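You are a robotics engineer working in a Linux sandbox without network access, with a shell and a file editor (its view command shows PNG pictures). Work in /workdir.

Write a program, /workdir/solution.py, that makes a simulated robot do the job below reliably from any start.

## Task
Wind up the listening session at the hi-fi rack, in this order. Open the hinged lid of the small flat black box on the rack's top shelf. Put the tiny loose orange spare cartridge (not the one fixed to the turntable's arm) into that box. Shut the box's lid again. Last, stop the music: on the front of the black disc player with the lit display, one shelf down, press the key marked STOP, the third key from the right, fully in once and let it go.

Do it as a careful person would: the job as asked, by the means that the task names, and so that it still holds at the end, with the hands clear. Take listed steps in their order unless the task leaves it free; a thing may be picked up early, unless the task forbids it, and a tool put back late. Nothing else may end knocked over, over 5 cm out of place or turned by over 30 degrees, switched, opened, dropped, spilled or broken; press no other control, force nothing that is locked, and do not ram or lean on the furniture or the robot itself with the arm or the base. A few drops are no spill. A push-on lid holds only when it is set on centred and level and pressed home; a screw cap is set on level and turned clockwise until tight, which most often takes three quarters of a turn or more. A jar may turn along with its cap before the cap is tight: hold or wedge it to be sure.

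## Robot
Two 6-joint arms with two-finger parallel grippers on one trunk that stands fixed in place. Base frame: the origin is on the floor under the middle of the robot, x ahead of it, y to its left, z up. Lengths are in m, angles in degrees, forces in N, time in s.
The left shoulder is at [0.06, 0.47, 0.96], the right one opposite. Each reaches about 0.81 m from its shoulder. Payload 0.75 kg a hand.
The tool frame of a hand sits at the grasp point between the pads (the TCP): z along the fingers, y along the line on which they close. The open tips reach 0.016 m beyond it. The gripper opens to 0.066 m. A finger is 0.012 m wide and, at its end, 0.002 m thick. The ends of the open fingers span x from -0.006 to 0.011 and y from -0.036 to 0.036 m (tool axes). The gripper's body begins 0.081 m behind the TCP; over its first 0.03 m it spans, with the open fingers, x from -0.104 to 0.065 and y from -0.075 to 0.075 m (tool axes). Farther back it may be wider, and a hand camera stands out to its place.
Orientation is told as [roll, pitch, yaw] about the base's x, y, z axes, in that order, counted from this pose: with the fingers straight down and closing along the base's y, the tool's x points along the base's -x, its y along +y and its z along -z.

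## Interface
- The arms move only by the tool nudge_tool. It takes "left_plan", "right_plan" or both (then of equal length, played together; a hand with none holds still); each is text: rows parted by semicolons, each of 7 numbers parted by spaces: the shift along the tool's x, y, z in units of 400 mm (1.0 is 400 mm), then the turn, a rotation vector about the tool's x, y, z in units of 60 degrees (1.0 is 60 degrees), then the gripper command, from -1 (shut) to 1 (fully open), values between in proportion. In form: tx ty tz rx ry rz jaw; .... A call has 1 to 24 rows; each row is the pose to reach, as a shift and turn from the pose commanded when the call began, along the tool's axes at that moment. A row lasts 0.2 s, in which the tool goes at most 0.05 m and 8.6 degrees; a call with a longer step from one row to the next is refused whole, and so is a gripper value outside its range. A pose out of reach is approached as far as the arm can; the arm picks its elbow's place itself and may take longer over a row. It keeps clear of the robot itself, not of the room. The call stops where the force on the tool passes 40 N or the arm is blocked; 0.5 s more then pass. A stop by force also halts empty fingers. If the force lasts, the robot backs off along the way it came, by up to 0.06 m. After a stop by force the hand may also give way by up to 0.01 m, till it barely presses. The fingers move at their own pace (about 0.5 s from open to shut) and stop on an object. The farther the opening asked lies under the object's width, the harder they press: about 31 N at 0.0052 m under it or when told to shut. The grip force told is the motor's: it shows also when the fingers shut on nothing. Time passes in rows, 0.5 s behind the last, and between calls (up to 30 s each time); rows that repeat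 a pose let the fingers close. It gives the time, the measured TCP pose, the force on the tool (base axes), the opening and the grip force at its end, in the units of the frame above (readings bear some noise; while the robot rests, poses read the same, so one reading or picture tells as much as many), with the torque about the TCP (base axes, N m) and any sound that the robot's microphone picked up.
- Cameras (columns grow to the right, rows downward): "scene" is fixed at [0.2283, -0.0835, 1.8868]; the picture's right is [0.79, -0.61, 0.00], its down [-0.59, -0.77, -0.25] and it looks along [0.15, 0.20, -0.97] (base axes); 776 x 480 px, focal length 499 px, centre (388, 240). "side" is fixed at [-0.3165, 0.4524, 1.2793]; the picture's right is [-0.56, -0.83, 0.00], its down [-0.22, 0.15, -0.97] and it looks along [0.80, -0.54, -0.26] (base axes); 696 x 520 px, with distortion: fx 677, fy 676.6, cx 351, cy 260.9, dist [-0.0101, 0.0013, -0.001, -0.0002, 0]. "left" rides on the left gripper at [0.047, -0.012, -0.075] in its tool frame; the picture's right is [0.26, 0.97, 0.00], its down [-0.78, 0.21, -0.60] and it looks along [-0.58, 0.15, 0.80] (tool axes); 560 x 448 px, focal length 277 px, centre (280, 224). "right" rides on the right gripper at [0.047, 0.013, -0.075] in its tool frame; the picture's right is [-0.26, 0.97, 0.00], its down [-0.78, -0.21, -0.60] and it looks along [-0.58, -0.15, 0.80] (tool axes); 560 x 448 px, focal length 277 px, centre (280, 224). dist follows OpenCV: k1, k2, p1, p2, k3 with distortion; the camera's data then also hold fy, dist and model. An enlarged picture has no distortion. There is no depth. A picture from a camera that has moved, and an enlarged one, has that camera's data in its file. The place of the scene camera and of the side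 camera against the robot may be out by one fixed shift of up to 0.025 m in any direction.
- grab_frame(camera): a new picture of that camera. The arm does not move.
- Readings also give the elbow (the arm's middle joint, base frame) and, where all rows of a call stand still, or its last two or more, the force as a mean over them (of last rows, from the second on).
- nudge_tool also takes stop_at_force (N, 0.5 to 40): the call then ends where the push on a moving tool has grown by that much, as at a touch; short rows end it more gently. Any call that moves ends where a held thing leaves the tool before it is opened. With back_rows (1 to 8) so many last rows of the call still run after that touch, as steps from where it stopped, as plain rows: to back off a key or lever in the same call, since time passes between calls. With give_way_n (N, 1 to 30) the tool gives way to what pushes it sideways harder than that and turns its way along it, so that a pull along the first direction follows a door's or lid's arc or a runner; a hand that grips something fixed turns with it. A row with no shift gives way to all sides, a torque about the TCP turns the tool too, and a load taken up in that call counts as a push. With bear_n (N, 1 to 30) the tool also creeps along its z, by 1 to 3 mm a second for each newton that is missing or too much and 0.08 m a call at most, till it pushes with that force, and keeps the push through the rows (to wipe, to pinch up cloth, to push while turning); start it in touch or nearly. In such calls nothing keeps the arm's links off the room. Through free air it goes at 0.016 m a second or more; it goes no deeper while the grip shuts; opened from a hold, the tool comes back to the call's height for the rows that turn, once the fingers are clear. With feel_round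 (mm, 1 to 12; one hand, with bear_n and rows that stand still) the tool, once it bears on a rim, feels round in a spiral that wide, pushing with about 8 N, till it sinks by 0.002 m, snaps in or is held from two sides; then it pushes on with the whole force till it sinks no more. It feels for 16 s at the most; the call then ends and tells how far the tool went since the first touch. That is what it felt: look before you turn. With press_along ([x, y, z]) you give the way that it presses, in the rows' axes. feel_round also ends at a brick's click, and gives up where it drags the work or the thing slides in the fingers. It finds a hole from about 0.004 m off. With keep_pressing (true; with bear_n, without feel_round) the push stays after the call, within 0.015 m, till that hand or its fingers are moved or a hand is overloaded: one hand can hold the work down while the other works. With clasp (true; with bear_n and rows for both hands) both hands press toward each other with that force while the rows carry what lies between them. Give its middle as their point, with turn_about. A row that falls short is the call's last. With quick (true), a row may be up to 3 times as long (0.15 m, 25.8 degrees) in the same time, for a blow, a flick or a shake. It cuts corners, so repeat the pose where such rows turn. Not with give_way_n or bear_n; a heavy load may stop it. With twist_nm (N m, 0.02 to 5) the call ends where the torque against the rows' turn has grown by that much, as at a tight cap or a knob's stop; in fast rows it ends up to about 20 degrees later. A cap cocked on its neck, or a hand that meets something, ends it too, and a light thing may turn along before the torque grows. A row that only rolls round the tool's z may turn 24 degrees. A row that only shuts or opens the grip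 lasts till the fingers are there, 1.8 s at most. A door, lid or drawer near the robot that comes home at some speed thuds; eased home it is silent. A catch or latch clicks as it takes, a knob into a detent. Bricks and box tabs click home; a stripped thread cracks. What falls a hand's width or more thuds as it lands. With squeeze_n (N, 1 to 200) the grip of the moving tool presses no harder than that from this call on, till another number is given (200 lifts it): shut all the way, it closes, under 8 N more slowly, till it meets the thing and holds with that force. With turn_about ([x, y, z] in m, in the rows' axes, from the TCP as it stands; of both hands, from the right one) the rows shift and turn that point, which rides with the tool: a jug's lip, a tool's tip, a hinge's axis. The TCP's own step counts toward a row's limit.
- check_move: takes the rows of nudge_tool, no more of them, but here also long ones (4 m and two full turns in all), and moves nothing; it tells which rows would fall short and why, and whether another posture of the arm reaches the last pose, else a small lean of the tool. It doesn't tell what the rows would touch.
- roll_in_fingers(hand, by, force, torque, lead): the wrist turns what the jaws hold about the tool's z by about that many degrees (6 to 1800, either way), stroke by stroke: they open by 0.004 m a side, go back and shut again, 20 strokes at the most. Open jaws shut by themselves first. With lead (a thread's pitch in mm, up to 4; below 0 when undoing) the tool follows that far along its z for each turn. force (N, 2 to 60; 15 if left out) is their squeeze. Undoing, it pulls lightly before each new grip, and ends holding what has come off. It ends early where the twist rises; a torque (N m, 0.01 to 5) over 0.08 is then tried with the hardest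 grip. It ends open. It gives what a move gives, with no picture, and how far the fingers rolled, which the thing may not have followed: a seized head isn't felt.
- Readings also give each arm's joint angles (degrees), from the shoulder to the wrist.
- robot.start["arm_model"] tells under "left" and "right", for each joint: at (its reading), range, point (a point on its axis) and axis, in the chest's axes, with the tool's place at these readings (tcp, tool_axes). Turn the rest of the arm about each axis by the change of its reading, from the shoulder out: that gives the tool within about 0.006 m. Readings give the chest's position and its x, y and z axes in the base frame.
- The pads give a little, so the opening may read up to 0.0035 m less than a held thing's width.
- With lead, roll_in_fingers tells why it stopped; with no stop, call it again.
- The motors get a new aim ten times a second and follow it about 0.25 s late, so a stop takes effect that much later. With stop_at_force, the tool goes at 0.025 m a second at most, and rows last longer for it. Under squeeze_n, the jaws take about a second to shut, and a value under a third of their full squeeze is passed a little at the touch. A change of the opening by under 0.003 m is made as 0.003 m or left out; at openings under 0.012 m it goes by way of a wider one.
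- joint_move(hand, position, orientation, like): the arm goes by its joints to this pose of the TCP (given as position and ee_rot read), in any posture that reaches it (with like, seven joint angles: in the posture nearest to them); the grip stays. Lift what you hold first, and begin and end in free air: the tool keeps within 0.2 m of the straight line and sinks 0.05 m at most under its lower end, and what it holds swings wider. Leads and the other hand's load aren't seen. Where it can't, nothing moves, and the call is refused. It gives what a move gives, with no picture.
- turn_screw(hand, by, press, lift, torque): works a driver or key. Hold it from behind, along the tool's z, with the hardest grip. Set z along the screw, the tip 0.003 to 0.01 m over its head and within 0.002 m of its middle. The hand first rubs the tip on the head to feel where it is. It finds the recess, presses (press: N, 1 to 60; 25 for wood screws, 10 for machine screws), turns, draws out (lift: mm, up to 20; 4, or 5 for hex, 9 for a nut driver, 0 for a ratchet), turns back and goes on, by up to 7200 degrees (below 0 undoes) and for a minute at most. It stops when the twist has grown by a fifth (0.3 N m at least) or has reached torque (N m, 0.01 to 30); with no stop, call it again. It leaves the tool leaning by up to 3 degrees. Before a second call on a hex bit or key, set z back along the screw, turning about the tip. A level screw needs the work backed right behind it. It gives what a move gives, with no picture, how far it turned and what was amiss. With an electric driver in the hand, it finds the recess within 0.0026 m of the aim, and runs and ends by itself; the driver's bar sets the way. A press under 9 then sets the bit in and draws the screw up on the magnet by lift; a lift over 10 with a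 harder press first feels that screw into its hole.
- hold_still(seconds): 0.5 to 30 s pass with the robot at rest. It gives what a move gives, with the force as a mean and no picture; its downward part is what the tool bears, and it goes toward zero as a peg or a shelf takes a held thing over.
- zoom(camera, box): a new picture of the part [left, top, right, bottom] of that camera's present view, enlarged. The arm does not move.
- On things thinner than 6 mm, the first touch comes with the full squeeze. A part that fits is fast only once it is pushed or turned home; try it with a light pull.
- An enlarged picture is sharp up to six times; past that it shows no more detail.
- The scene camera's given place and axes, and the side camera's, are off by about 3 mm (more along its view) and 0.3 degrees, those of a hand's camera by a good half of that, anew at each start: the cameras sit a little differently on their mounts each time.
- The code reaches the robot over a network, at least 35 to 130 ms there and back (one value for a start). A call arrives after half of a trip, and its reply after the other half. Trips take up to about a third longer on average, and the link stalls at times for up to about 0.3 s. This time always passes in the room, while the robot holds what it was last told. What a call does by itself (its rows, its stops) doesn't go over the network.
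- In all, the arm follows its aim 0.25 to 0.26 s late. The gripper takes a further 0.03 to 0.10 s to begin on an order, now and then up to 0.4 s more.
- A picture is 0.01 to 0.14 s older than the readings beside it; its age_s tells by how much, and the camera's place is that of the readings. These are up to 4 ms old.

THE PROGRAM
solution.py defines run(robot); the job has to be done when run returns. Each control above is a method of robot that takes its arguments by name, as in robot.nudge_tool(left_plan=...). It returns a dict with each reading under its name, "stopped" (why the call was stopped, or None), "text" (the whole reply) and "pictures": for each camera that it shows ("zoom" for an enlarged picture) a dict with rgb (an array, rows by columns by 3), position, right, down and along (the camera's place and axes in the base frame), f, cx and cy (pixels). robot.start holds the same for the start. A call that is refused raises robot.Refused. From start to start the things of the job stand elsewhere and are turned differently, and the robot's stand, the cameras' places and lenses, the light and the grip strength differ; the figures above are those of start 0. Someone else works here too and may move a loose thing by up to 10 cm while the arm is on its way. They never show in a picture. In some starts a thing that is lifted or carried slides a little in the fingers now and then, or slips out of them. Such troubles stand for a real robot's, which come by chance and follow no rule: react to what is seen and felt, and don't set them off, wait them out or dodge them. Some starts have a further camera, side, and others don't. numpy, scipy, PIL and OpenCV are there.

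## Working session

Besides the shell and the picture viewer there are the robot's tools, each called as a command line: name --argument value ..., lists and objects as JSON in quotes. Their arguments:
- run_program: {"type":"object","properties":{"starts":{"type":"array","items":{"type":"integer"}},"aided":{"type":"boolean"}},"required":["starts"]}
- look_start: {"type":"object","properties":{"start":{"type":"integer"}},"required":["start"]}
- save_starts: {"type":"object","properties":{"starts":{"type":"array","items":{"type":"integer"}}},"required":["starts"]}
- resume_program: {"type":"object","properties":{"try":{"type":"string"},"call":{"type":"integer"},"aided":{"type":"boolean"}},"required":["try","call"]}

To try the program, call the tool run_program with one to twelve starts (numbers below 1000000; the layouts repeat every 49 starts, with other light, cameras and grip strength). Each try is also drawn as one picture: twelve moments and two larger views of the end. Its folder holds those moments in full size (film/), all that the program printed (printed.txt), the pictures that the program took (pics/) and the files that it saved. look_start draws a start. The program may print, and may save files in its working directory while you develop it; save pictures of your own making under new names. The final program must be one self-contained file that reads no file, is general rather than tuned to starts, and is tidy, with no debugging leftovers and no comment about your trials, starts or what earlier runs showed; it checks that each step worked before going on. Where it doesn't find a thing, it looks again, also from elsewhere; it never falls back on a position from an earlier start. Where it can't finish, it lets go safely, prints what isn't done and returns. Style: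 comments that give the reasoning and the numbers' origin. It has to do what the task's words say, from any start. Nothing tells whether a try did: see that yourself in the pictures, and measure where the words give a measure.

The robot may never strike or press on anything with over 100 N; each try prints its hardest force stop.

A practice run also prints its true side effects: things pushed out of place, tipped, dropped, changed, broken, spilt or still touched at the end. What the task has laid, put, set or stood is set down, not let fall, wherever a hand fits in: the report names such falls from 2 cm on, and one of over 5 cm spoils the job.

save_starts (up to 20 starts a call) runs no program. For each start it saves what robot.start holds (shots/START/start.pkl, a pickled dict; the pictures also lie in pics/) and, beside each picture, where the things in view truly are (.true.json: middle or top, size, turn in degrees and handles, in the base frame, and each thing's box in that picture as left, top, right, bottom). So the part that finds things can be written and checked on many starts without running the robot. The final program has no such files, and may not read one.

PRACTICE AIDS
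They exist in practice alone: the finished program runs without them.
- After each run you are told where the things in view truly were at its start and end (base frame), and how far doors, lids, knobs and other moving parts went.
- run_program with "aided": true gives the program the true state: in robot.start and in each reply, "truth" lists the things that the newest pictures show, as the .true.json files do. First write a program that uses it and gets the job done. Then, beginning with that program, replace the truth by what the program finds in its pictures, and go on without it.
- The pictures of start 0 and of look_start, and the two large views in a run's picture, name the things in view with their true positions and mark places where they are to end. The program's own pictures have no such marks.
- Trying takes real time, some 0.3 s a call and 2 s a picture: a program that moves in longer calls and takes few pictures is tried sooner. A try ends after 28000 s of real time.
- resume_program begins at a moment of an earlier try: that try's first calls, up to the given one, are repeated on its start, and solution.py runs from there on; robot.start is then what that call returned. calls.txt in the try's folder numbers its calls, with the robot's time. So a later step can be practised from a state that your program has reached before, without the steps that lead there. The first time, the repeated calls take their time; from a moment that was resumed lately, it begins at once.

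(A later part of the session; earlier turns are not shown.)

View /workdir/pics/m.png

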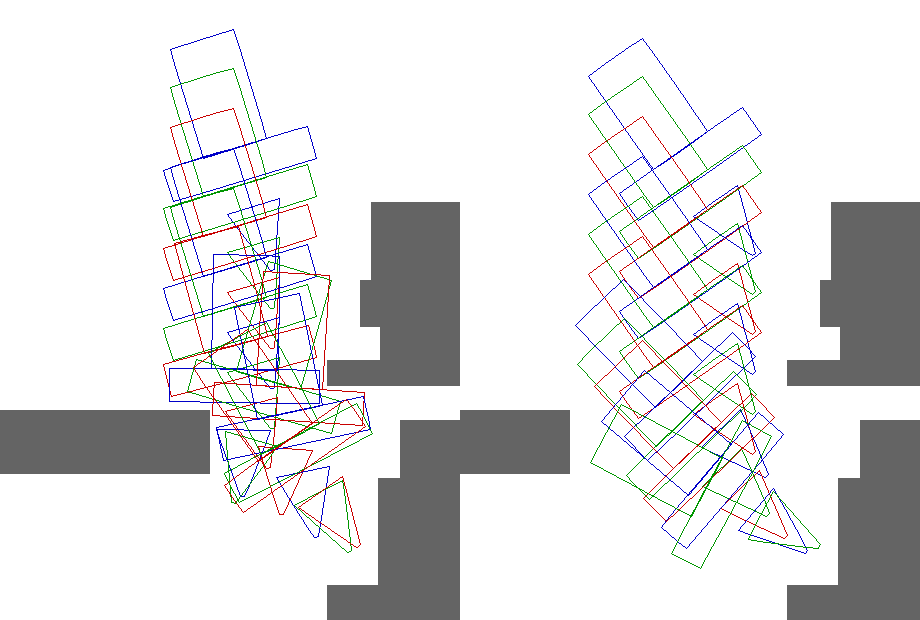

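```bash
cd /workdir && wc -l src/*.py && cat src/a_core.py src/b_room.py
```

```text
  123 src/a_core.py
   69 src/b_room.py
  216 src/c_arm.py
   56 src/d_view.py
   79 src/e_survey.py
  143 src/f_box.py
   69 src/g_things.py
  558 src/h_job.py
 1313 total
import cv2
import numpy as np
from scipy.optimize import least_squares
from scipy.sparse import coo_matrix
from scipy.sparse.csgraph import dijkstra
from scipy.spatial.transform import Rotation

# ---------------------------------------------------------------- geometry

X, Y, Z = np.eye(3)
FINGERS_DOWN = np.diag([-1.0, 1.0, -1.0])    # the tool's axes at roll = pitch = yaw = 0


class Failed(Exception):
    """A step could not be done."""


def turn(vector):
    return Rotation.from_rotvec(vector).as_matrix()


def turn_vector(matrix):
    return Rotation.from_matrix(matrix).as_rotvec()


def yawed(degrees):
    return turn(Z * np.radians(degrees))


def wrap(degrees):
    return (degrees + 180) % 360 - 180


def aim(heading, dip, roll=0):
    """Tool axes with the fingers on this heading and dipped this far under level.

    At roll 0 the fingers close sideways and the hand camera is under them.
    """
    return yawed(heading) @ turn(Y * np.radians(dip - 90)) @ FINGERS_DOWN @ yawed(roll)


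def nearest_rotation(matrix):
    u, _, v = np.linalg.svd(matrix)
    return u @ v


class Pose:
    """Axes R and origin p; pose @ x carries points or poses out of this frame."""

    def __init__(self, R, p):
        self.R, self.p = np.array(R, float), np.array(p, float)

    def __matmul__(self, other):
        if isinstance(other, Pose):
            return Pose(self.R @ other.R, self.R @ other.p + self.p)
        return np.asarray(other, float) @ self.R.T + self.p

    def inv(self):
        return Pose(self.R.T, -self.R.T @ self.p)

    def shifted(self, by):
        return Pose(self.R, self.p + by)

    def toward(self, other, share):
        step = turn_vector(self.R.T @ other.R) * share
        return Pose(self.R @ turn(step), self.p + (other.p - self.p) * share)

    def apart(self, other):
        """Distance (m) and angle (degrees) to another pose."""
        angle = np.linalg.norm(turn_vector(self.R.T @ other.R))
        return np.linalg.norm(other.p - self.p), np.degrees(angle)

    @property
    def yaw(self):
        return np.degrees(np.arctan2(self.R[1, 0], self.R[0, 0]))


def with_point_at(place, R, point):
    """The tool pose with axes R that has this point of the tool at that place."""
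    return Pose(R, np.asarray(place, float) - R @ point)


class Kinematics:
    """The six turning joints of one arm, from robot.start["arm_model"]."""

    def __init__(self, start, side):
        model = start["arm_model"][side]
        self.used = np.flatnonzero(np.linalg.norm(model["axis"], axis=1) > 0.5)
        chest = Pose(nearest_rotation(np.array(start["chest axes"]).T), start["chest position"])
        self.zero = np.radians(model["at"])[self.used]
        self.low, self.high = np.radians(model["range"])[self.used].T
        self.point = chest @ np.array(model["point"])[self.used]
        axis = np.array(model["axis"])[self.used] @ chest.R.T
        self.axis = axis / np.linalg.norm(axis, axis=1, keepdims=True)
        self.cross = np.array([np.cross(np.eye(3), a) for a in self.axis])
        self.tool = chest @ Pose(nearest_rotation(np.array(model["tool_axes"]).T), model["tcp"])

    def chain(self, q):
        """Tool axes, tool place, joint places and joint axes for joint angles (..., 6)."""
        angle = (np.asarray(q) - self.zero)[..., None, None]
        steps = np.eye(3) + np.sin(angle) * self.cross + (1 - np.cos(angle)) * (self.cross @ self.cross)
        R, place, places, axes = np.eye(3), self.point[0], [], []
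        for i, end in enumerate([*self.point[1:], self.tool.p]):
            R = R @ steps[..., i, :, :]
            places.append(np.broadcast_to(place, R.shape[:-1]))
            axes.append(R @ self.axis[i])
            place = place + R @ (end - self.point[i])
        return R @ self.tool.R, place, np.stack(places, -2), np.stack(axes, -2)

    def pose(self, q):
        return Pose(*self.chain(q)[:2])

    def solve(self, pose, q):
        """Joint angles for a pose, by damped Newton steps from q; None if there are none."""
        for _ in range(40):
            R, p, places, axes = self.chain(q)
            error = np.r_[pose.p - p, turn_vector(pose.R @ R.T)]
            if np.abs(error).max() < 1e-5:
                return q
            jacobian = np.c_[np.cross(axes, p - places), axes].T
            step = jacobian.T @ np.linalg.solve(jacobian @ jacobian.T + 1e-6 * np.eye(6), error)
            q = q + step * min(1, 0.4 / np.abs(step).max())
        return None


# ---------------------------------------------------------------- the hand and the room
# All sizes were measured in camera pictures. The rack's frame has its origin on the top
# shelf under the turntable's front left corner, x toward the wall and y to the left.

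SHELF_Z = 0.886            # the top shelf over the floor
SHELF_LEFT = 0.105         # its left edge
SHELF_RIGHT = -0.586
SHELF_MIDDLE = -0.24       # where its front edge is hollowed out most
COVER_Z = 0.158            # top of the turntable's clear cover
OPEN = 0.066               # the gripper's full opening
TIP_Z = 0.016              # fingertips beyond the TCP


def shelf_front(y):
    """x of the shelves' hollow front edge."""
    return np.interp(np.abs(y - SHELF_MIDDLE), [0, 0.10, 0.20, 0.25, 0.30, 0.35],
                     [-0.033, -0.038, -0.057, -0.077, -0.102, -0.102])


def cuboid_points(low, high, pitch=0.015):
    grid = np.meshgrid(*[np.linspace(a, b, int(np.ceil((b - a) / pitch)) + 1)
                         for a, b in zip(low, high)], indexing="ij")
    points = np.stack(grid, -1).reshape(-1, 3)
    return points[(np.isclose(points, low) | np.isclose(points, high)).any(1)]


def finger_points(side, gap):
    """Outline of a finger: 13 x 2 mm at its tip, tapering out to 57 x 27 mm at its root."""
    return np.array([[x, side * (gap / 2 + y), TIP_Z - back]
                     for back in np.linspace(0, 0.066, 7)
                     for x in (-0.005 - 0.47 * back, 0.008 + 0.2 * back)
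                     for y in (0, 0.002 + 0.38 * back)])


SHUT_FINGERS = np.vstack([finger_points(side, 0) for side in (-1, 1)])
HAND_PARTS = [
    cuboid_points((-0.021, -0.075, -0.111), (0.021, 0.075, -0.078)),    # finger rails
    cuboid_points((-0.036, -0.027, -0.078), (0.021, 0.027, -0.050), 0.03),    # roots of the shut fingers
    cuboid_points((-0.110, -0.022, -0.148), (-0.033, 0.022, -0.092)),   # bracket on the back
    cuboid_points((0.035, -0.026, -0.092), (0.065, 0.026, -0.061)),     # hand camera
    cuboid_points((-0.033, -0.033, -0.225), (0.033, 0.033, -0.111), 0.02)]    # motor and wrist
HAND_BODY = np.vstack(HAND_PARTS)


def cuboid_distance(points, low, high):
    outside = np.maximum(np.subtract(low, points), np.subtract(points, high))
    return np.linalg.norm(np.maximum(outside, 0), axis=-1) + np.minimum(outside.max(-1), 0)


def room_distance(points, origin, ignore=()):
    """Distance of points (base frame) from the fixed things, with the rack's origin at this place."""
    local = points - origin
    x, y, z = np.moveaxis(local, -1, 0)
    plan = np.maximum(shelf_front(y) - x, np.maximum(y - SHELF_LEFT, SHELF_RIGHT - y))
    level = np.minimum(np.abs(z + 0.013) - 0.013, z + 0.225)    # top shelf; all from the next one down
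    parts = {
        "shelf": np.hypot(np.maximum(plan, 0), np.maximum(level, 0)) + np.minimum(np.maximum(plan, level), 0),
        "pillars": np.hypot(np.hypot(x + 0.055, np.abs(y - SHELF_MIDDLE) - 0.30), np.maximum(z + 0.04, 0)) - 0.036,
        "turntable's feet": cuboid_distance(local, (0.02, -0.46, 0), (0.38, -0.02, 0.033)),
        "plinth": cuboid_distance(local, (0, -0.48, 0.033), (0.40, 0, 0.080)),
        "cover": cuboid_distance(local, (0.0105, -0.4725, 0.080), (0.40, -0.0075, COVER_Z)),
        "player": cuboid_distance(local, (0.018, -0.46, -0.23), (0.36, -0.02, -0.118)),
        "fir cones on it": cuboid_distance(local, (0.04, -0.46, -0.118), (0.36, -0.02, -0.06)),
        "left speaker": cuboid_distance(local, (-0.12, 0.58, -1), (0.4, 1.1, 0.25)),
        "right speaker": cuboid_distance(local, (-0.07, -1.3, -1), (0.4, -0.86, 0.11)),
        "robot's table": cuboid_distance(points, (-1, -0.6, 0.772), (0.178, 0.6, 0.836))}
    return np.min([d for name, d in parts.items() if name not in ignore], axis=0)
```

```bash
cd /workdir && cat src/c_arm.py
```

```text
# ---------------------------------------------------------------- moving an arm

# A joint comes to rest short of its aim by its sag and by its friction, the latter against the
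# way it last moved (degrees, from commands against readings). Aiming that much further cancels it.
SAG = np.radians([0, -2.7, -0.7, 0, 0, 0])    # for each metre that the wrist is out from the shoulder
FRICTION = np.radians([0.13, 0.83, 0.43, 0.2, 0.27, 0.16])
FREE_AIR = 0.025    # clearance on the way from one place to another


class Arm:
    """One arm. Its poses are in the rack's frame, with the joint offsets that its camera found."""

    def __init__(self, robot, side):
        self.robot, self.side = robot, side
        self.kin = Kinematics(robot.start, side)
        self.offset = np.zeros(6)
        self.origin = np.zeros(3)    # of the rack, in the base frame, as this arm sees it
        self.views, self.sounds = [], []
        self.jaw = OPEN
        self.other = None
        self.obstacles = []          # loose things to keep clear of: (pose, low corner, high corner)
        self.random = np.random.default_rng(0)
        # Rows count from the commanded pose, which no reading tells. So the first move is one to a
        # given pose: beside the shoulder, higher than all the furniture, out of the scene camera's way.
        self.commanded = Pose(aim(0, 80), [0.25, 0.48 if side == "left" else -0.48, 1.2])
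        angles = Rotation.from_matrix(self.commanded.R @ FINGERS_DOWN).as_euler("xyz", degrees=True)
        self.take(robot.joint_move(hand=side, position=self.commanded.p.tolist(), orientation=angles.tolist(),
                                   like=list(robot.start[side + "_joint angles"])))
        self.rest = self.goal = self.joints
        self.way = np.zeros(6)       # in which each joint last moved, from -1 to 1
        self.trim = np.zeros(6)      # what is left of the lag near the present posture

    def take(self, reply):
        self.reply = reply
        self.sounds += [line for line in reply["text"].splitlines() if line.startswith("heard")]
        R = Rotation.from_euler("xyz", reply[self.side + "_ee_rot"], degrees=True).as_matrix()
        self.read = Pose(R @ FINGERS_DOWN, reply[self.side + "_position"])
        rough = np.radians(reply[self.side + "_joint angles"])[self.kin.used]
        fine = self.kin.solve(self.read, rough)    # the pose is told more finely than the angles
        self.joints = rough if fine is None or np.abs(fine - rough).max() > 0.02 else fine
        self.gap, self.force = reply[self.side + "_finger_gap"], np.array(reply[self.side + "_ft_force"])

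    @property
    def q(self):
        return self.joints + self.offset

    @property
    def pose(self):
        return self.pose_at(self.q)

    def pose_at(self, q):
        return self.kin.pose(q).shifted(-self.origin)

    def look(self):
        self.views.append(View(self.robot.grab_frame(camera=self.side)["pictures"][self.side], self))
        return self.views[-1]

    def clearance(self, q, gap=OPEN, ignore=(), fingers=True):
        """Least distance of the arm from the room and from the other arm, for postures (..., 6)."""
        R, p, places, _ = self.kin.chain(q)
        hand = np.vstack([HAND_BODY] + [finger_points(side, gap) for side in (-1, 1) if fingers])
        points = np.concatenate([hand @ np.swapaxes(R, -1, -2) + p[..., None, :], link_points(places)], -2)
        radius = np.r_[np.zeros(len(hand)), np.full(points.shape[-2] - len(hand), 0.04)]
        distance = room_distance(points, self.origin, ignore)
        for pose, low, high in [] if "loose" in ignore else self.obstacles:
            distance = np.minimum(distance, cuboid_distance(pose.inv() @ (points - self.origin), low, high))
        if self.other:
            R, p, places, _ = self.other.kin.chain(self.other.q)
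            spine = np.vstack([link_points(places), np.linspace(places[4], p, 5)])
            near = np.linalg.norm(points[..., ::5, None, :] - spine, axis=-1).min(-1) - 0.11
            distance[..., ::5] = np.minimum(distance[..., ::5], near)
        return (distance - radius).min(-1)

    def allowed(self, q):
        """Inside the joints' ranges, the elbow bent, and away from the straight wrist, where it flips."""
        read = q - self.offset
        inside = ((read > self.kin.low + 0.06) & (read < self.kin.high - 0.06)).all(-1)
        return inside & (read[..., 2] > np.radians(14)) & (read[..., 4] > np.radians(12))

    def posture(self, pose, near=None):
        """Allowed joint angles for a pose, or None."""
        pose = pose.shifted(self.origin)
        wrist = pose @ (-0.2 * Z) - self.kin.point[1]
        if np.linalg.norm(wrist) > 0.606:    # upper arm plus forearm
            return None
        base = np.arctan2(wrist[1], wrist[0])
        seeds = [self.q if near is None else near] + [[base, 0.2, 1.5, a, 1.0, -a] for a in (0, 1.5, -1.5)]
        for seed in seeds:
            q = self.kin.solve(pose, np.array(seed))
            if q is not None:
                if q[4] < 0:    # the wrist's other solution
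                    q = q * [1, 1, 1, 1, -1, 1] + [0, 0, 0, np.pi, 0, np.pi]
                q = (q + np.pi) % (2 * np.pi) - np.pi
                if self.allowed(q):
                    return q
        return None

    def track(self, poses, q, step=0.02, angle=6.0):
        """Postures along straight lines from posture q through these poses, or None."""
        last, path = self.pose_at(q), []
        for pose in poses:
            length, swing = last.apart(pose)
            count = int(max(length / step, swing / angle)) + 1
            for i in range(1, count + 1):
                before, q = q, self.kin.solve(last.toward(pose, i / count).shifted(self.origin), q)
                if q is None or not self.allowed(q) or np.abs(q - before).max() > 0.5:
                    return None
                path.append(q)
            last = pose

    def slide(self, poses, step=0.02, angle=6.0, **options):
        """Move in straight lines through these poses."""
        path = self.track(poses, self.goal + self.offset, step, angle)
        if path is None:
            raise Failed(f"the {self.side} arm can't follow its path")
        return self.follow(path, **options)

    def route(self, goal):
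        """Postures through free air to the goal: direct, or by way of one or two random ones."""
        start = self.goal + self.offset
        ends = np.minimum(self.clearance(np.array([start, goal])) - 0.003, FREE_AIR)

        def free(path):    # close to either end, as much room as there is at that end is enough
            need = np.min([room + 0.03 * np.abs(path - end).max(1) for room, end in zip(ends, (start, goal))], 0)
            inner = np.abs(path - start).max(1) > 0.15
            return self.allowed(path[inner]).all() and (self.clearance(path) >= np.minimum(need, FREE_AIR)).all()

        if free(joint_line(start, goal)):
            return joint_line(start, goal)
        trees = [[(start, [start])], [(goal, [goal])]]
        for attempt in range(1500):
            middle = start + (goal - start) * self.random.random()
            via = middle + self.random.normal(0, 0.15 + attempt / 1500, 6) - [0, 0.15, 0, 0, 0, 0]
            if not self.allowed(via) or self.clearance(via) < FREE_AIR:
                continue
            joined = []
            for tree in trees:
                node, way = min(tree, key=lambda item: np.abs(item[0] - via).sum())
                if free(joint_line(node, via)):
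                    tree.append((via, way + [via]))
                    joined.append(way + [via])
            if len(joined) == 2:
                way = joined[0] + joined[1][-2::-1]
                return np.vstack([joint_line(a, b) for a, b in zip(way, way[1:])])
        raise Failed(f"no free way for the {self.side} arm")

    def go(self, goal, **options):
        """Move through free air to a posture or a pose."""
        if isinstance(goal, Pose):
            goal = self.posture(goal)
        if goal is None:
            raise Failed(f"a pose is out of the {self.side} arm's reach")
        self.trim = np.zeros(6)
        for _ in range(3):    # near the straight wrist, friction alone can read as 40 N and stop the arm
            if not self.follow(self.route(goal), **options):
                return
        raise Failed(f"the {self.side} arm is blocked")

    def true_up(self):
        """In free air: let the moves that follow make up for what the joints are now off their goal."""
        self.trim = np.clip(self.trim + self.goal - self.joints, -0.01, 0.01)

    def ease(self):
        """Start the next move from where the hand is, not from where it was pushing toward."""
        self.goal = self.joints

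    def park(self):
        self.go(self.rest + self.offset)

    def follow(self, path, jaw=None, hold=1, **options):
        """Send postures as rows. Returns why a stop that was asked for came, else None."""
        if jaw is not None:
            self.jaw = jaw
        rows, before = [], self.commanded
        for q in np.asarray(path) - self.offset:
            change, self.goal = q - self.goal, q
            self.way = self.way + (np.sign(change) - self.way) * np.clip(np.abs(change) / np.radians(0.08), 0, 1)
            places = self.kin.chain(q)[2]
            out = np.linalg.norm((places[4] - places[1])[:2])
            pose = self.kin.pose(q + SAG * out + FRICTION * self.way + self.trim)
            length, swing = before.apart(pose)
            count = int(max(length / 0.045, swing / 8.0)) + 1    # a row's limits, with a margin
            rows += [before.toward(pose, i / count) for i in range(1, count + 1)]
            before = pose
        return self.send(rows + rows[-1:] * hold, **options)

    def send(self, rows, **options):
        for first in range(0, len(rows), 24):
            part, back = rows[first:first + 24], self.commanded.inv()
            numbers = [[*(back @ pose.p) / 0.4, *np.degrees(turn_vector(back.R @ pose.R)) / 60,
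                        2 * self.jaw / OPEN - 1] for pose in part]
            plan = "; ".join(" ".join(f"{value:.5f}" for value in row) for row in numbers)
            self.take(self.robot.nudge_tool(**{self.side + "_plan": plan}, **options))
            self.commanded = part[-1]
            if self.reply["stopped"]:
                self.commanded, self.goal = self.read, self.joints
                return self.reply["stopped"]
        return None

    def set_jaw(self, gap, **options):
        self.jaw = gap
        return self.send([self.commanded] * 3, **options)


def joint_line(a, b):
    return np.linspace(a, b, int(np.abs(b - a).max() / 0.07) + 2)[1:]


def link_points(places):
    """Points along the upper arm and the forearm, from the places of the joints."""
    share = np.linspace(0, 1, 9)[:, None]
    shoulder, elbow, wrist = (places[..., None, i, :] for i in (1, 2, 4))
    return np.concatenate([shoulder + (elbow - shoulder) * share[4:], elbow + (wrist - elbow) * share[1:]], -2)
```

```bash
cd /workdir && sed -n 1,420p src/h_job.py
```

```text
# ---------------------------------------------------------------- the job

TIPS = np.array([0.002, 0, TIP_Z])        # between the fingertips, in the tool's frame
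TIPS_LOW = np.array([0.008, 0, TIP_Z])    # their edge that comes down first on a slant

# Places of the fingertips with heading, dip and roll. They show the rack from all the ways that
# the hands will work from, and keep 5 cm from it, as its place is known only to 3 cm at first.
SURVEY = {
    "left": [(-0.08, 0.05, 0.28, 0, 75, 0), (-0.10, -0.10, 0.20, -30, 70, 0), (-0.10, 0.02, 0.13, -20, 42, 0),
             (-0.06, 0.12, 0.20, -20, 70, 0), (-0.05, 0.12, 0.15, -45, 50, 0), (0.04, 0.14, 0.13, -95, 50, 0),
             (0.05, 0.18, 0.09, -90, 10, -90)],
    "right": [(-0.08, -0.45, 0.28, 0, 75, 0), (-0.09, -0.30, 0.23, 30, 65, 0), (-0.10, -0.38, 0.14, -15, 55, 0),
              (-0.09, -0.25, 0.08, 25, 38, 0), (-0.09, -0.36, 0.09, 0, 40, -50), (-0.09, -0.36, 0.07, 0, 40, 0)]}

LANE_X, LANE_Y = (0.0, 0.05), 0.074            # here the box's corners pass the plinth, and it can't tip off the shelf
AT_WALL = Pose(yawed(-90), [0.05, 0.066, 0])    # the box with its hinge toward the plinth
CRACK_Z, CRACK_GAP = 0.017, 0.017    # the upper fingertip then lifts the lip by 9 mm; the catch lets go at 4 mm
GRIP_Z = 0.0075    # of the fingertips on the cartridge: their lowest corner then just clears the shelf
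CARRY = 0.010      # it is carried this low, so that it comes to no harm if it slips


def tips_at(place, heading, dip, roll=0, point=TIPS):
    return with_point_at(place, aim(heading, dip, roll), point)


def on_lid(place, z, heading, roll=0):
    return tips_at([place[0], place[1], z], heading, 65, roll, TIPS_LOW)


def edgewise(x, y, z, dip, gap=0.0):
    """The hand on edge and pointing at the plinth's side, with its lower fingertip at this place."""
    return tips_at([x, y, z], -90, dip, -90, TIPS + gap / 2 * Y)


def box_solids(box, lid):
    """The box as cuboids to keep clear of: one if it is shut, else its walls and its lid."""
    x, y = BOX_LONG / 2, BOX_WIDE / 2
    if lid == 0:
        return [(box, (-x, -y, 0), (x, y, LID_Z))]
    return [(box, (-x, -y, 0), (x, WALL - y, RIM_Z)), (box, (-x, y - WALL, 0), (x, y, RIM_Z)),
            (box, (-x, -y, 0), (WALL - x, y, RIM_Z)), (box, (x - WALL, -y, 0), (x, y, RIM_Z)),
            (box @ lid_frame(lid), (-LID_LONG, -y, 0), (0, y, LID_Z - RIM_Z))]


class Job:
    def __init__(self, robot):
        self.robot = robot
        self.left, self.right = Arm(robot, "left"), Arm(robot, "right")
        self.left.other, self.right.other = self.right, self.left
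        self.box = self.box_home = self.cartridge = None
        self.lid = 0

    # ------------------------------------------------------------ looking round

    def look_round(self):
        self.left.origin = self.right.origin = self.seek_rack()
        self.survey(self.left, 0.04)
        self.left.park()
        self.right.origin = self.left.origin
        self.survey(self.right, 0.02)
        self.right.park()

    def seek_rack(self):
        for swing in (0, 0.5, -0.4):    # radians outward at the shoulders, in case an arm hides it
            for arm, out in ((self.left, 1), (self.right, -1)):
                arm.follow(joint_line(arm.goal, arm.rest + [out * swing, 0, 0, 0, 0, 0]))
            origin = find_rack(View(self.robot.grab_frame(camera="scene")["pictures"]["scene"]))
            if origin is not None:
                return origin
        raise Failed("the rack isn't seen")

    def survey(self, arm, reach):
        for _ in self.tour(arm, SURVEY[arm.side]):
            pass
        calibrate(arm, reach)

    def tour(self, arm, places, room=FREE_AIR):
        """Pictures from those of these places that the arm gets to."""
        for x, y, z, *angles in places:
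            q = arm.posture(tips_at([x, y, z], *angles))
            if q is not None and arm.clearance(q) > room:
                arm.go(q, jaw=OPEN)
                yield arm.look()

    # ------------------------------------------------------------ moving the box

    def note_box(self, box, lid=0):
        self.box, self.lid = box, lid
        self.left.obstacles = self.right.obstacles = box_solids(box, lid)

    def seek_box(self):
        """Find the shut box anywhere beside the turntable."""
        for view in self.tour(self.left, [(-0.04, 0.10, 0.18, -25, 68), (0.04, 0.13, 0.18, -40, 68),
                                          (-0.12, 0.06, 0.18, -20, 68), (0.04, 0.16, 0.15, -80, 68)], 0.015):
            box = find_box(view, [(self.left.pose @ TIPS)[0] + 0.08, 0.05], 0.17)
            if box:
                return self.note_box(box)
        raise Failed("the box isn't seen")

    def hover_over_box(self, heading):
        """Bring the fingertips just over the lid, and make sure that the box is still there."""
        arm = self.left
        for _ in range(5):
            arm.go(on_lid(self.box.p - 0.015 * yawed(heading)[:, 0], LID_Z + 0.025, heading), jaw=0.058)
            box = find_box(arm.look(), self.box.p, 0.07)
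            if box is None:
                self.seek_box()
                continue
            moved = box.apart(self.box)[0]
            self.note_box(box)
            if moved < 0.02:
                return
        raise Failed("the box keeps moving")

    def bring_box(self, goal, near, straight):
        """Drag the shut box with two fingertips on its lid till it is this near (m, degrees) to a pose.

        The tips are too close together to twist it on the spot against the shelf's friction,
        but while it slides it turns with them, by some 80 %. So it is turned on a zigzag.
        """
        for _ in range(12):
            heading = -66 - np.clip(wrap(goal.yaw - self.box.yaw), -50, 50) / 2
            self.hover_over_box(heading)
            box, rest = self.box, wrap(goal.yaw - self.box.yaw)
            self.box_home = self.box_home or box
            if abs(rest) < straight and box.apart(goal)[0] < near:
                return True
            angle, way = np.clip(1.25 * rest, -52, 52) if abs(rest) >= straight / 2 else 0, []
            if abs(angle) > 12:
                first, passes = int(box.p[0] < np.mean(LANE_X)), int(np.ceil(abs(angle) / 17.5))
                way = [(np.array([box.p[0], LANE_Y, 0]), 0)]
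                way += [(np.array([LANE_X[(first + i) % 2], LANE_Y, 0]), angle * (i + 1) / passes) for i in range(passes)]
            if abs(rest) < 36:    # the box trails the tips by some 4 mm
                step = goal.p - (way[-1][0] if way else box.p)
                way.append((goal.p + 0.004 * step / max(np.linalg.norm(step), 0.004), angle))
            self.stroke(heading, way)
        return False

    def stroke(self, heading, way):
        """Press on the middle of the lid, and go through these places and turns."""
        arm, box = self.left, self.box
        arm.slide([on_lid(box.p, z, heading) for z in (LID_Z + 0.008, LID_Z - 0.005)], step=0.008)
        self.feel_height()
        sunk = LID_Z - 0.009    # the arm gives 1 to 2 N a millimetre
        place, turned = way[-1]
        roll = -2.5 * np.sign(turned)    # the soft wrist would otherwise roll off the finger that has to push
        arm.slide([on_lid(box.p, sunk, heading)] + [on_lid(p, sunk, heading + a, roll) for p, a in way],
                  step=0.008, angle=4)
        arm.ease()
        arm.slide([arm.pose.shifted(0.025 * Z)])
        self.note_box(Pose(yawed(box.yaw + 0.8 * turned), place))

    def feel_height(self):
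        """The fingertips rest on the shut lid: that gives the rack's height better than the pictures do."""
        arm = self.left
        arm.origin = arm.origin + np.clip((arm.pose @ TIPS_LOW)[2] - LID_Z, -0.004, 0.004) * Z

    # ------------------------------------------------------------ the lid

    def open_lid(self):
        """The box is too wide to grip and too light to stay put under a pull on its lid. So it is turned
        with its hinge to the plinth, which holds it while two fingertips spread the lid from the body."""
        self.seek_box()
        for push in (26, 30, 32, 32, 32):    # as read, with some 6 N of friction
            if not self.bring_box(AT_WALL, 0.012, 8):
                raise Failed("the box doesn't follow the fingers")
            if self.get_under_lid(self.crack_lid(push)):
                self.raise_lid()
            if self.look_into_box():
                return
        raise Failed("the lid doesn't open")

    def crack_lid(self, push):
        """Push the box to the plinth with the lower fingertip, which sticks to the wall by friction, and
        lift the lid's lip out of its catch with the upper one. Gives the y at which the wall was felt."""
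        arm, x, front = self.left, self.box.p[0], (self.box @ (-BOX_LONG / 2 * X))[1]
        arm.go(edgewise(x, front + 0.034, CRACK_Z, -4), jaw=0)    # pointing up keeps the upper tip off the wall
        arm.slide([edgewise(x, front + 0.012, CRACK_Z, -4)], step=0.008)
        arm.true_up()
        for y in BOX_LONG - np.arange(0.010, 0.045, 0.004):    # the outstretched arm gives only 0.6 N a millimetre
            if arm.slide([edgewise(x, y, CRACK_Z, -4)], step=0.005):
                y += 0.005    # the force passed the robot's limit
                break
            if arm.force[1] > push or np.linalg.norm(arm.force) > 36:
                break
        wall = (arm.pose @ TIPS)[1]
        arm.slide([edgewise(x, y, CRACK_Z, -4, CRACK_GAP)], step=0.004, jaw=CRACK_GAP)
        arm.slide([edgewise(x, wall + 0.015, CRACK_Z, -4, CRACK_GAP)], step=0.008)
        return wall

    def get_under_lid(self, wall):
        """Touch the wall again, lift the freed lid by its lip, and dip the hand about the lower tip.

        The upper tip can only go in if the lid has come up; else it pushes the lower one off the wall by 7 mm.
        """
        arm, x = self.left, self.box.p[0]
        arm.slide([edgewise(x, wall + 0.015, CRACK_Z, -2)], step=0.004, jaw=0)
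        arm.slide([edgewise(x, wall - 0.010, CRACK_Z, -2)], step=0.005)
        arm.slide([edgewise(x, wall - 0.010, CRACK_Z + 0.001, 0, CRACK_GAP)], step=0.004, jaw=CRACK_GAP)
        arm.slide([edgewise(x, wall - 0.005, CRACK_Z + 0.002, 25, CRACK_GAP)], step=0.004, angle=4)
        if (arm.pose @ (TIPS + CRACK_GAP / 2 * Y))[1] < wall + 0.0035:
            return True
        arm.slide([edgewise(x, wall + 0.03, CRACK_Z, 15, CRACK_GAP)], step=0.006, jaw=0.012)
        return False

    def raise_lid(self):
        """With the upper fingertip under it, swing the lid up till it leans on the plinth."""
        arm, x, gap = self.left, self.box.p[0], 0.045
        arm.slide([edgewise(x, BOX_LONG, 0.017, 35, 0.030)], step=0.004, angle=4, jaw=0.030)
        arm.slide([edgewise(x, BOX_LONG + 0.002, 0.017, 35, gap)], step=0.004, jaw=gap)
        clear = [edgewise(x, BOX_LONG + 0.007, z, 35, gap) for z in (0.019, RIM_Z + 0.005)]    # of the front wall
        arc = [edgewise(x, y, z, dip, -gap) for y, z, dip in
               ((0.080, 0.078, 32), (0.055, 0.092, 30), (0.025, 0.096, 28), (0.006, 0.090, 26))]
        arm.slide(clear + arc, step=0.008)
        arm.slide([edgewise(x, 0.10, 0.11, 26, -gap)])
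        self.note_box(Pose(AT_WALL.R, [x, 0.069, 0]), 92)

    def look_into_box(self):
        """Look at the box from the side; gives that picture if its lid is up, else None."""
        x = self.box.p[0]
        for view in self.tour(self.left, [(x - 0.10, 0.08, 0.16, -20, 62), (x - 0.09, 0.08, 0.10, -20, 50),
                                          (x - 0.13, 0.09, 0.19, -15, 68)], 0.015):
            box = find_box(view, self.box.p, 0.11)    # the label is on the outside
            if box:
                return self.note_box(box)
            box = find_open_box(view, self.box, 0.11)
            lid = lid_angle(view, box) if box else 0
            if lid > 60:
                self.note_box(box, lid)
                return view
        return self.seek_box()

    def shut_lid(self):
        for _ in range(3):
            if self.lid > 0:
                self.lower_lid()
            clicked = self.press_lid_home()
            if not self.look_into_box() and clicked:
                return
        raise Failed("the lid doesn't shut")

    def lower_lid(self):
        """Hook one finger over the lid's top, with the other one under it in case it falls, and bring it down.

        The finger also slides toward the hinge: that friction pins the light box, which else might tip.
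        """
        arm, x, gap = self.left, self.box.p[0], 0.032

        def behind(angle, radius, dip):
            _, y, z = self.box @ lid_frame(angle) @ (-radius, 0, LID_Z - RIM_Z + 0.004)
            return edgewise(x, max(y, -0.008), z, dip, -gap)    # the cover's side is at -0.0075

        start = behind(self.lid, LID_LONG + 0.008, 58)
        arm.go(start.shifted(0.018 * Y + 0.02 * Z), jaw=gap)
        arm.slide([start.shifted(0.018 * Y + 0.004 * Z)], step=0.008)
        arm.true_up()
        angles = np.linspace(self.lid, 28, 6)
        arm.slide([start] + [behind(angle, radius, min(58, max(28, angle - 20)))
                             for angle, radius in zip(angles, np.linspace(0.112, 0.090, 6))], step=0.008)
        arm.slide([arm.pose.shifted(-0.05 * arm.pose.R[:, 2])], step=0.01)
        self.note_box(self.box, 28)

    def press_lid_home(self):
        """Press as near to the catch as the shelf still backs the box, till it clicks."""
        arm, place = self.left, [self.box.p[0], SHELF_LEFT - 0.010]
        arm.go(on_lid(place, LID_Z + 0.025 + 0.09 * np.tan(np.radians(self.lid)), -80), jaw=0.02)
        heard = len(arm.sounds)
        for z in LID_Z - np.arange(0.002, 0.035, 0.004):
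            stopped = arm.slide([on_lid(place, z, -80)], step=0.006)
            if stopped or "click" in "".join(arm.sounds[heard:]) or (arm.pose @ TIPS_LOW)[2] < RIM_Z - 0.002:
                break
        arm.ease()
        arm.slide([arm.pose.shifted(0.03 * Z)])
        self.note_box(self.box)
        return "click" in "".join(arm.sounds[heard:])

    def put_box_back(self):
        """Back to where it stood: it counts as in place within 5 cm and 30 degrees."""
        self.bring_box(self.box_home, 0.012, 10)
        distance, angle = self.box.apart(self.box_home)
        if distance > 0.04 or angle > 25:
            raise Failed("the box doesn't go back to its place")
        self.left.park()

    # ------------------------------------------------------------ the cartridge

    def seek_cartridge(self, arm=None):
        """Look along the shelf, beginning with this arm's camera."""
        for arm in (self.right, self.left) if arm is self.right else (self.left, self.right):
            arm.other.park()
            for view in self.tour(arm, CARTRIDGE_LOOKS[arm.side], 0.015):
                self.cartridge = find_cartridge(view)
                if self.cartridge:
                    return
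        raise Failed("the cartridge isn't seen")

    def plan_to_box(self, cartridge):
        """A grip of the left hand, and the poses that carry the cartridge from there into the box; or None."""
        x, y, _ = cartridge.p
        low, high = GRIP_Z + CARRY, RIM_Z + 0.02
        inside = self.box.p[:2] + (0.006, 0.012)    # leaves the slanting fingers most room between the walls
        beside = [min(-0.03, self.box.p[0] - 0.08), inside[1] - 0.01]
        for heading, dip, q in grips(self.left, cartridge):
            # Only a steeper hand fits into the box. Tilted by under 35 degrees, the cartridge settles flat.
            steep = [(h, d) for d in (62, 55, 68) for h in (-30, -20, -45) if d - dip < 35]
            free = [(h, d) for h in (15, 0, -15, -30, -45, -60) for d in (27, 36, 45, 55, 65, 72)]
            stations = [((x, y, low), None)]
            if y < -0.05:
                stations += [((-0.021, y + 0.04, low), None), ((-0.023, -0.005, low), free)]
            stations += [((*beside, low + 0.003), free), ((*beside, high), free), ((*inside, high), steep),
                         ((*inside, WALL + 0.009), None)]
            poses = find_way(self.left, q, (heading, dip), stations, set())
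            if poses:
                return heading, dip, poses
        return None

    def plan_relay(self, cartridge):
        """A grip of the right hand, and poses that set the cartridge down where the left one gets it; or None."""
        x, y, _ = cartridge.p
        for heading, dip, q in grips(self.right, cartridge):
            plans = []
            for to in np.arange(-0.04, y + 0.02, -0.025):
                ends = [(h, dip) for h in (0, 15, -15, 30)
                        if next(grips(self.left, Pose(yawed(h), [-0.021, to, 0])), None)]
                stations = [((x, y, GRIP_Z + CARRY), None), ((-0.021, to, GRIP_Z + CARRY), ends),
                            ((-0.021, to, GRIP_Z - 0.001), None)]
                poses = find_way(self.right, q, (heading, dip), stations, set())
                if poses:
                    plans.append((heading, dip, poses))
            if plans:
                return plans[len(plans) // 2]    # well within the reach of both
        return None

    def stow_cartridge(self):
        seen = (find_cartridge(view) for view in self.right.views + self.left.views)
        self.cartridge = next(filter(None, seen), None)
        arm = self.left
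        for _ in range(8):
            if self.cartridge is None:
                self.seek_cartridge(arm)
            self.right.park()
            arm, plan = self.left, self.plan_to_box(self.cartridge)
            if plan is None:
                self.left.park()
                arm, plan = self.right, self.plan_relay(self.cartridge)
            if plan is None:
                raise Failed("the cartridge is out of reach")
            heading, dip, poses = plan
            if not self.pick(arm, heading, dip):
                continue
            self.carry(arm, poses)
            if arm is self.left:
                view = self.look_into_box()
                if view and holds_cartridge(view, self.box):
                    return
                self.cartridge = view and find_cartridge(view)
                if self.lid == 0:
                    self.open_lid()
            else:
                self.cartridge = find_cartridge(arm.look())
        raise Failed("the cartridge doesn't get into the box")

    def pick(self, arm, heading, dip):
        """Look again from close by, as it may have been moved, and take it; tells whether it is held."""
        expected = self.cartridge
        arm.go(over(tips_at([*expected.p[:2], GRIP_Z], heading, dip)), jaw=OPEN)
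        self.cartridge = find_cartridge(arm.look())
        if self.cartridge is None or np.linalg.norm((self.cartridge.p - expected.p)[:2]) > 0.012:
            return False
        grip = tips_at([*self.cartridge.p[:2], GRIP_Z], heading, dip)
        arm.slide([grip.toward(over(grip), 0.5)], step=0.008, jaw=0.05)
        arm.true_up()
        arm.slide([grip], step=0.006)
        arm.set_jaw(0)
        if arm.gap > 0.010:    # it is 16 mm wide, and the pads give 3.5 mm
            return True
        self.let_go(arm)
        self.cartridge = find_cartridge(arm.look())
        return False

    def carry(self, arm, poses):
        """Carry and set down. The robot ends a move by itself if the thing slips out."""
        stopped = arm.slide(poses[:-1], step=0.012)
        if not stopped and arm.gap > 0.010:
            arm.true_up()
            arm.slide(poses[-1:], step=0.006)
        self.let_go(arm)

    def let_go(self, arm):
        arm.set_jaw(max(arm.gap + 0.014, 0.03))
        arm.ease()
        arm.slide([over(arm.pose)], step=0.008)

    # ------------------------------------------------------------ the key

    def press_stop(self):
        arm = self.right
        self.left.park()
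        R, lead, way = self.plan_to_key()
        arm.go(way[0], jaw=0)
        arm.true_up()
        self.thread(way)
        key = self.seek_key(way[-1])
        arm.slide([with_point_at(key - 0.008 * X, R, lead)], step=0.005)
        arm.true_up()
        heard = len(arm.sounds)
        for depth in np.arange(0.004, 0.03, 0.003):
            if arm.slide([with_point_at(key + depth * X, R, lead)], step=0.004) or arm.force[0] < -30:
                break
        arm.slide([way[-1]], step=0.008)
        self.seek_key(way[-1])
        self.thread(way[::-1])
        arm.park()

    def plan_to_key(self):
        """The hand's axes on the key, the corner of the fingertips that leads, and the poses from free air up to it."""
        arm, options = self.right, []
        for roll in (90, -90):
```

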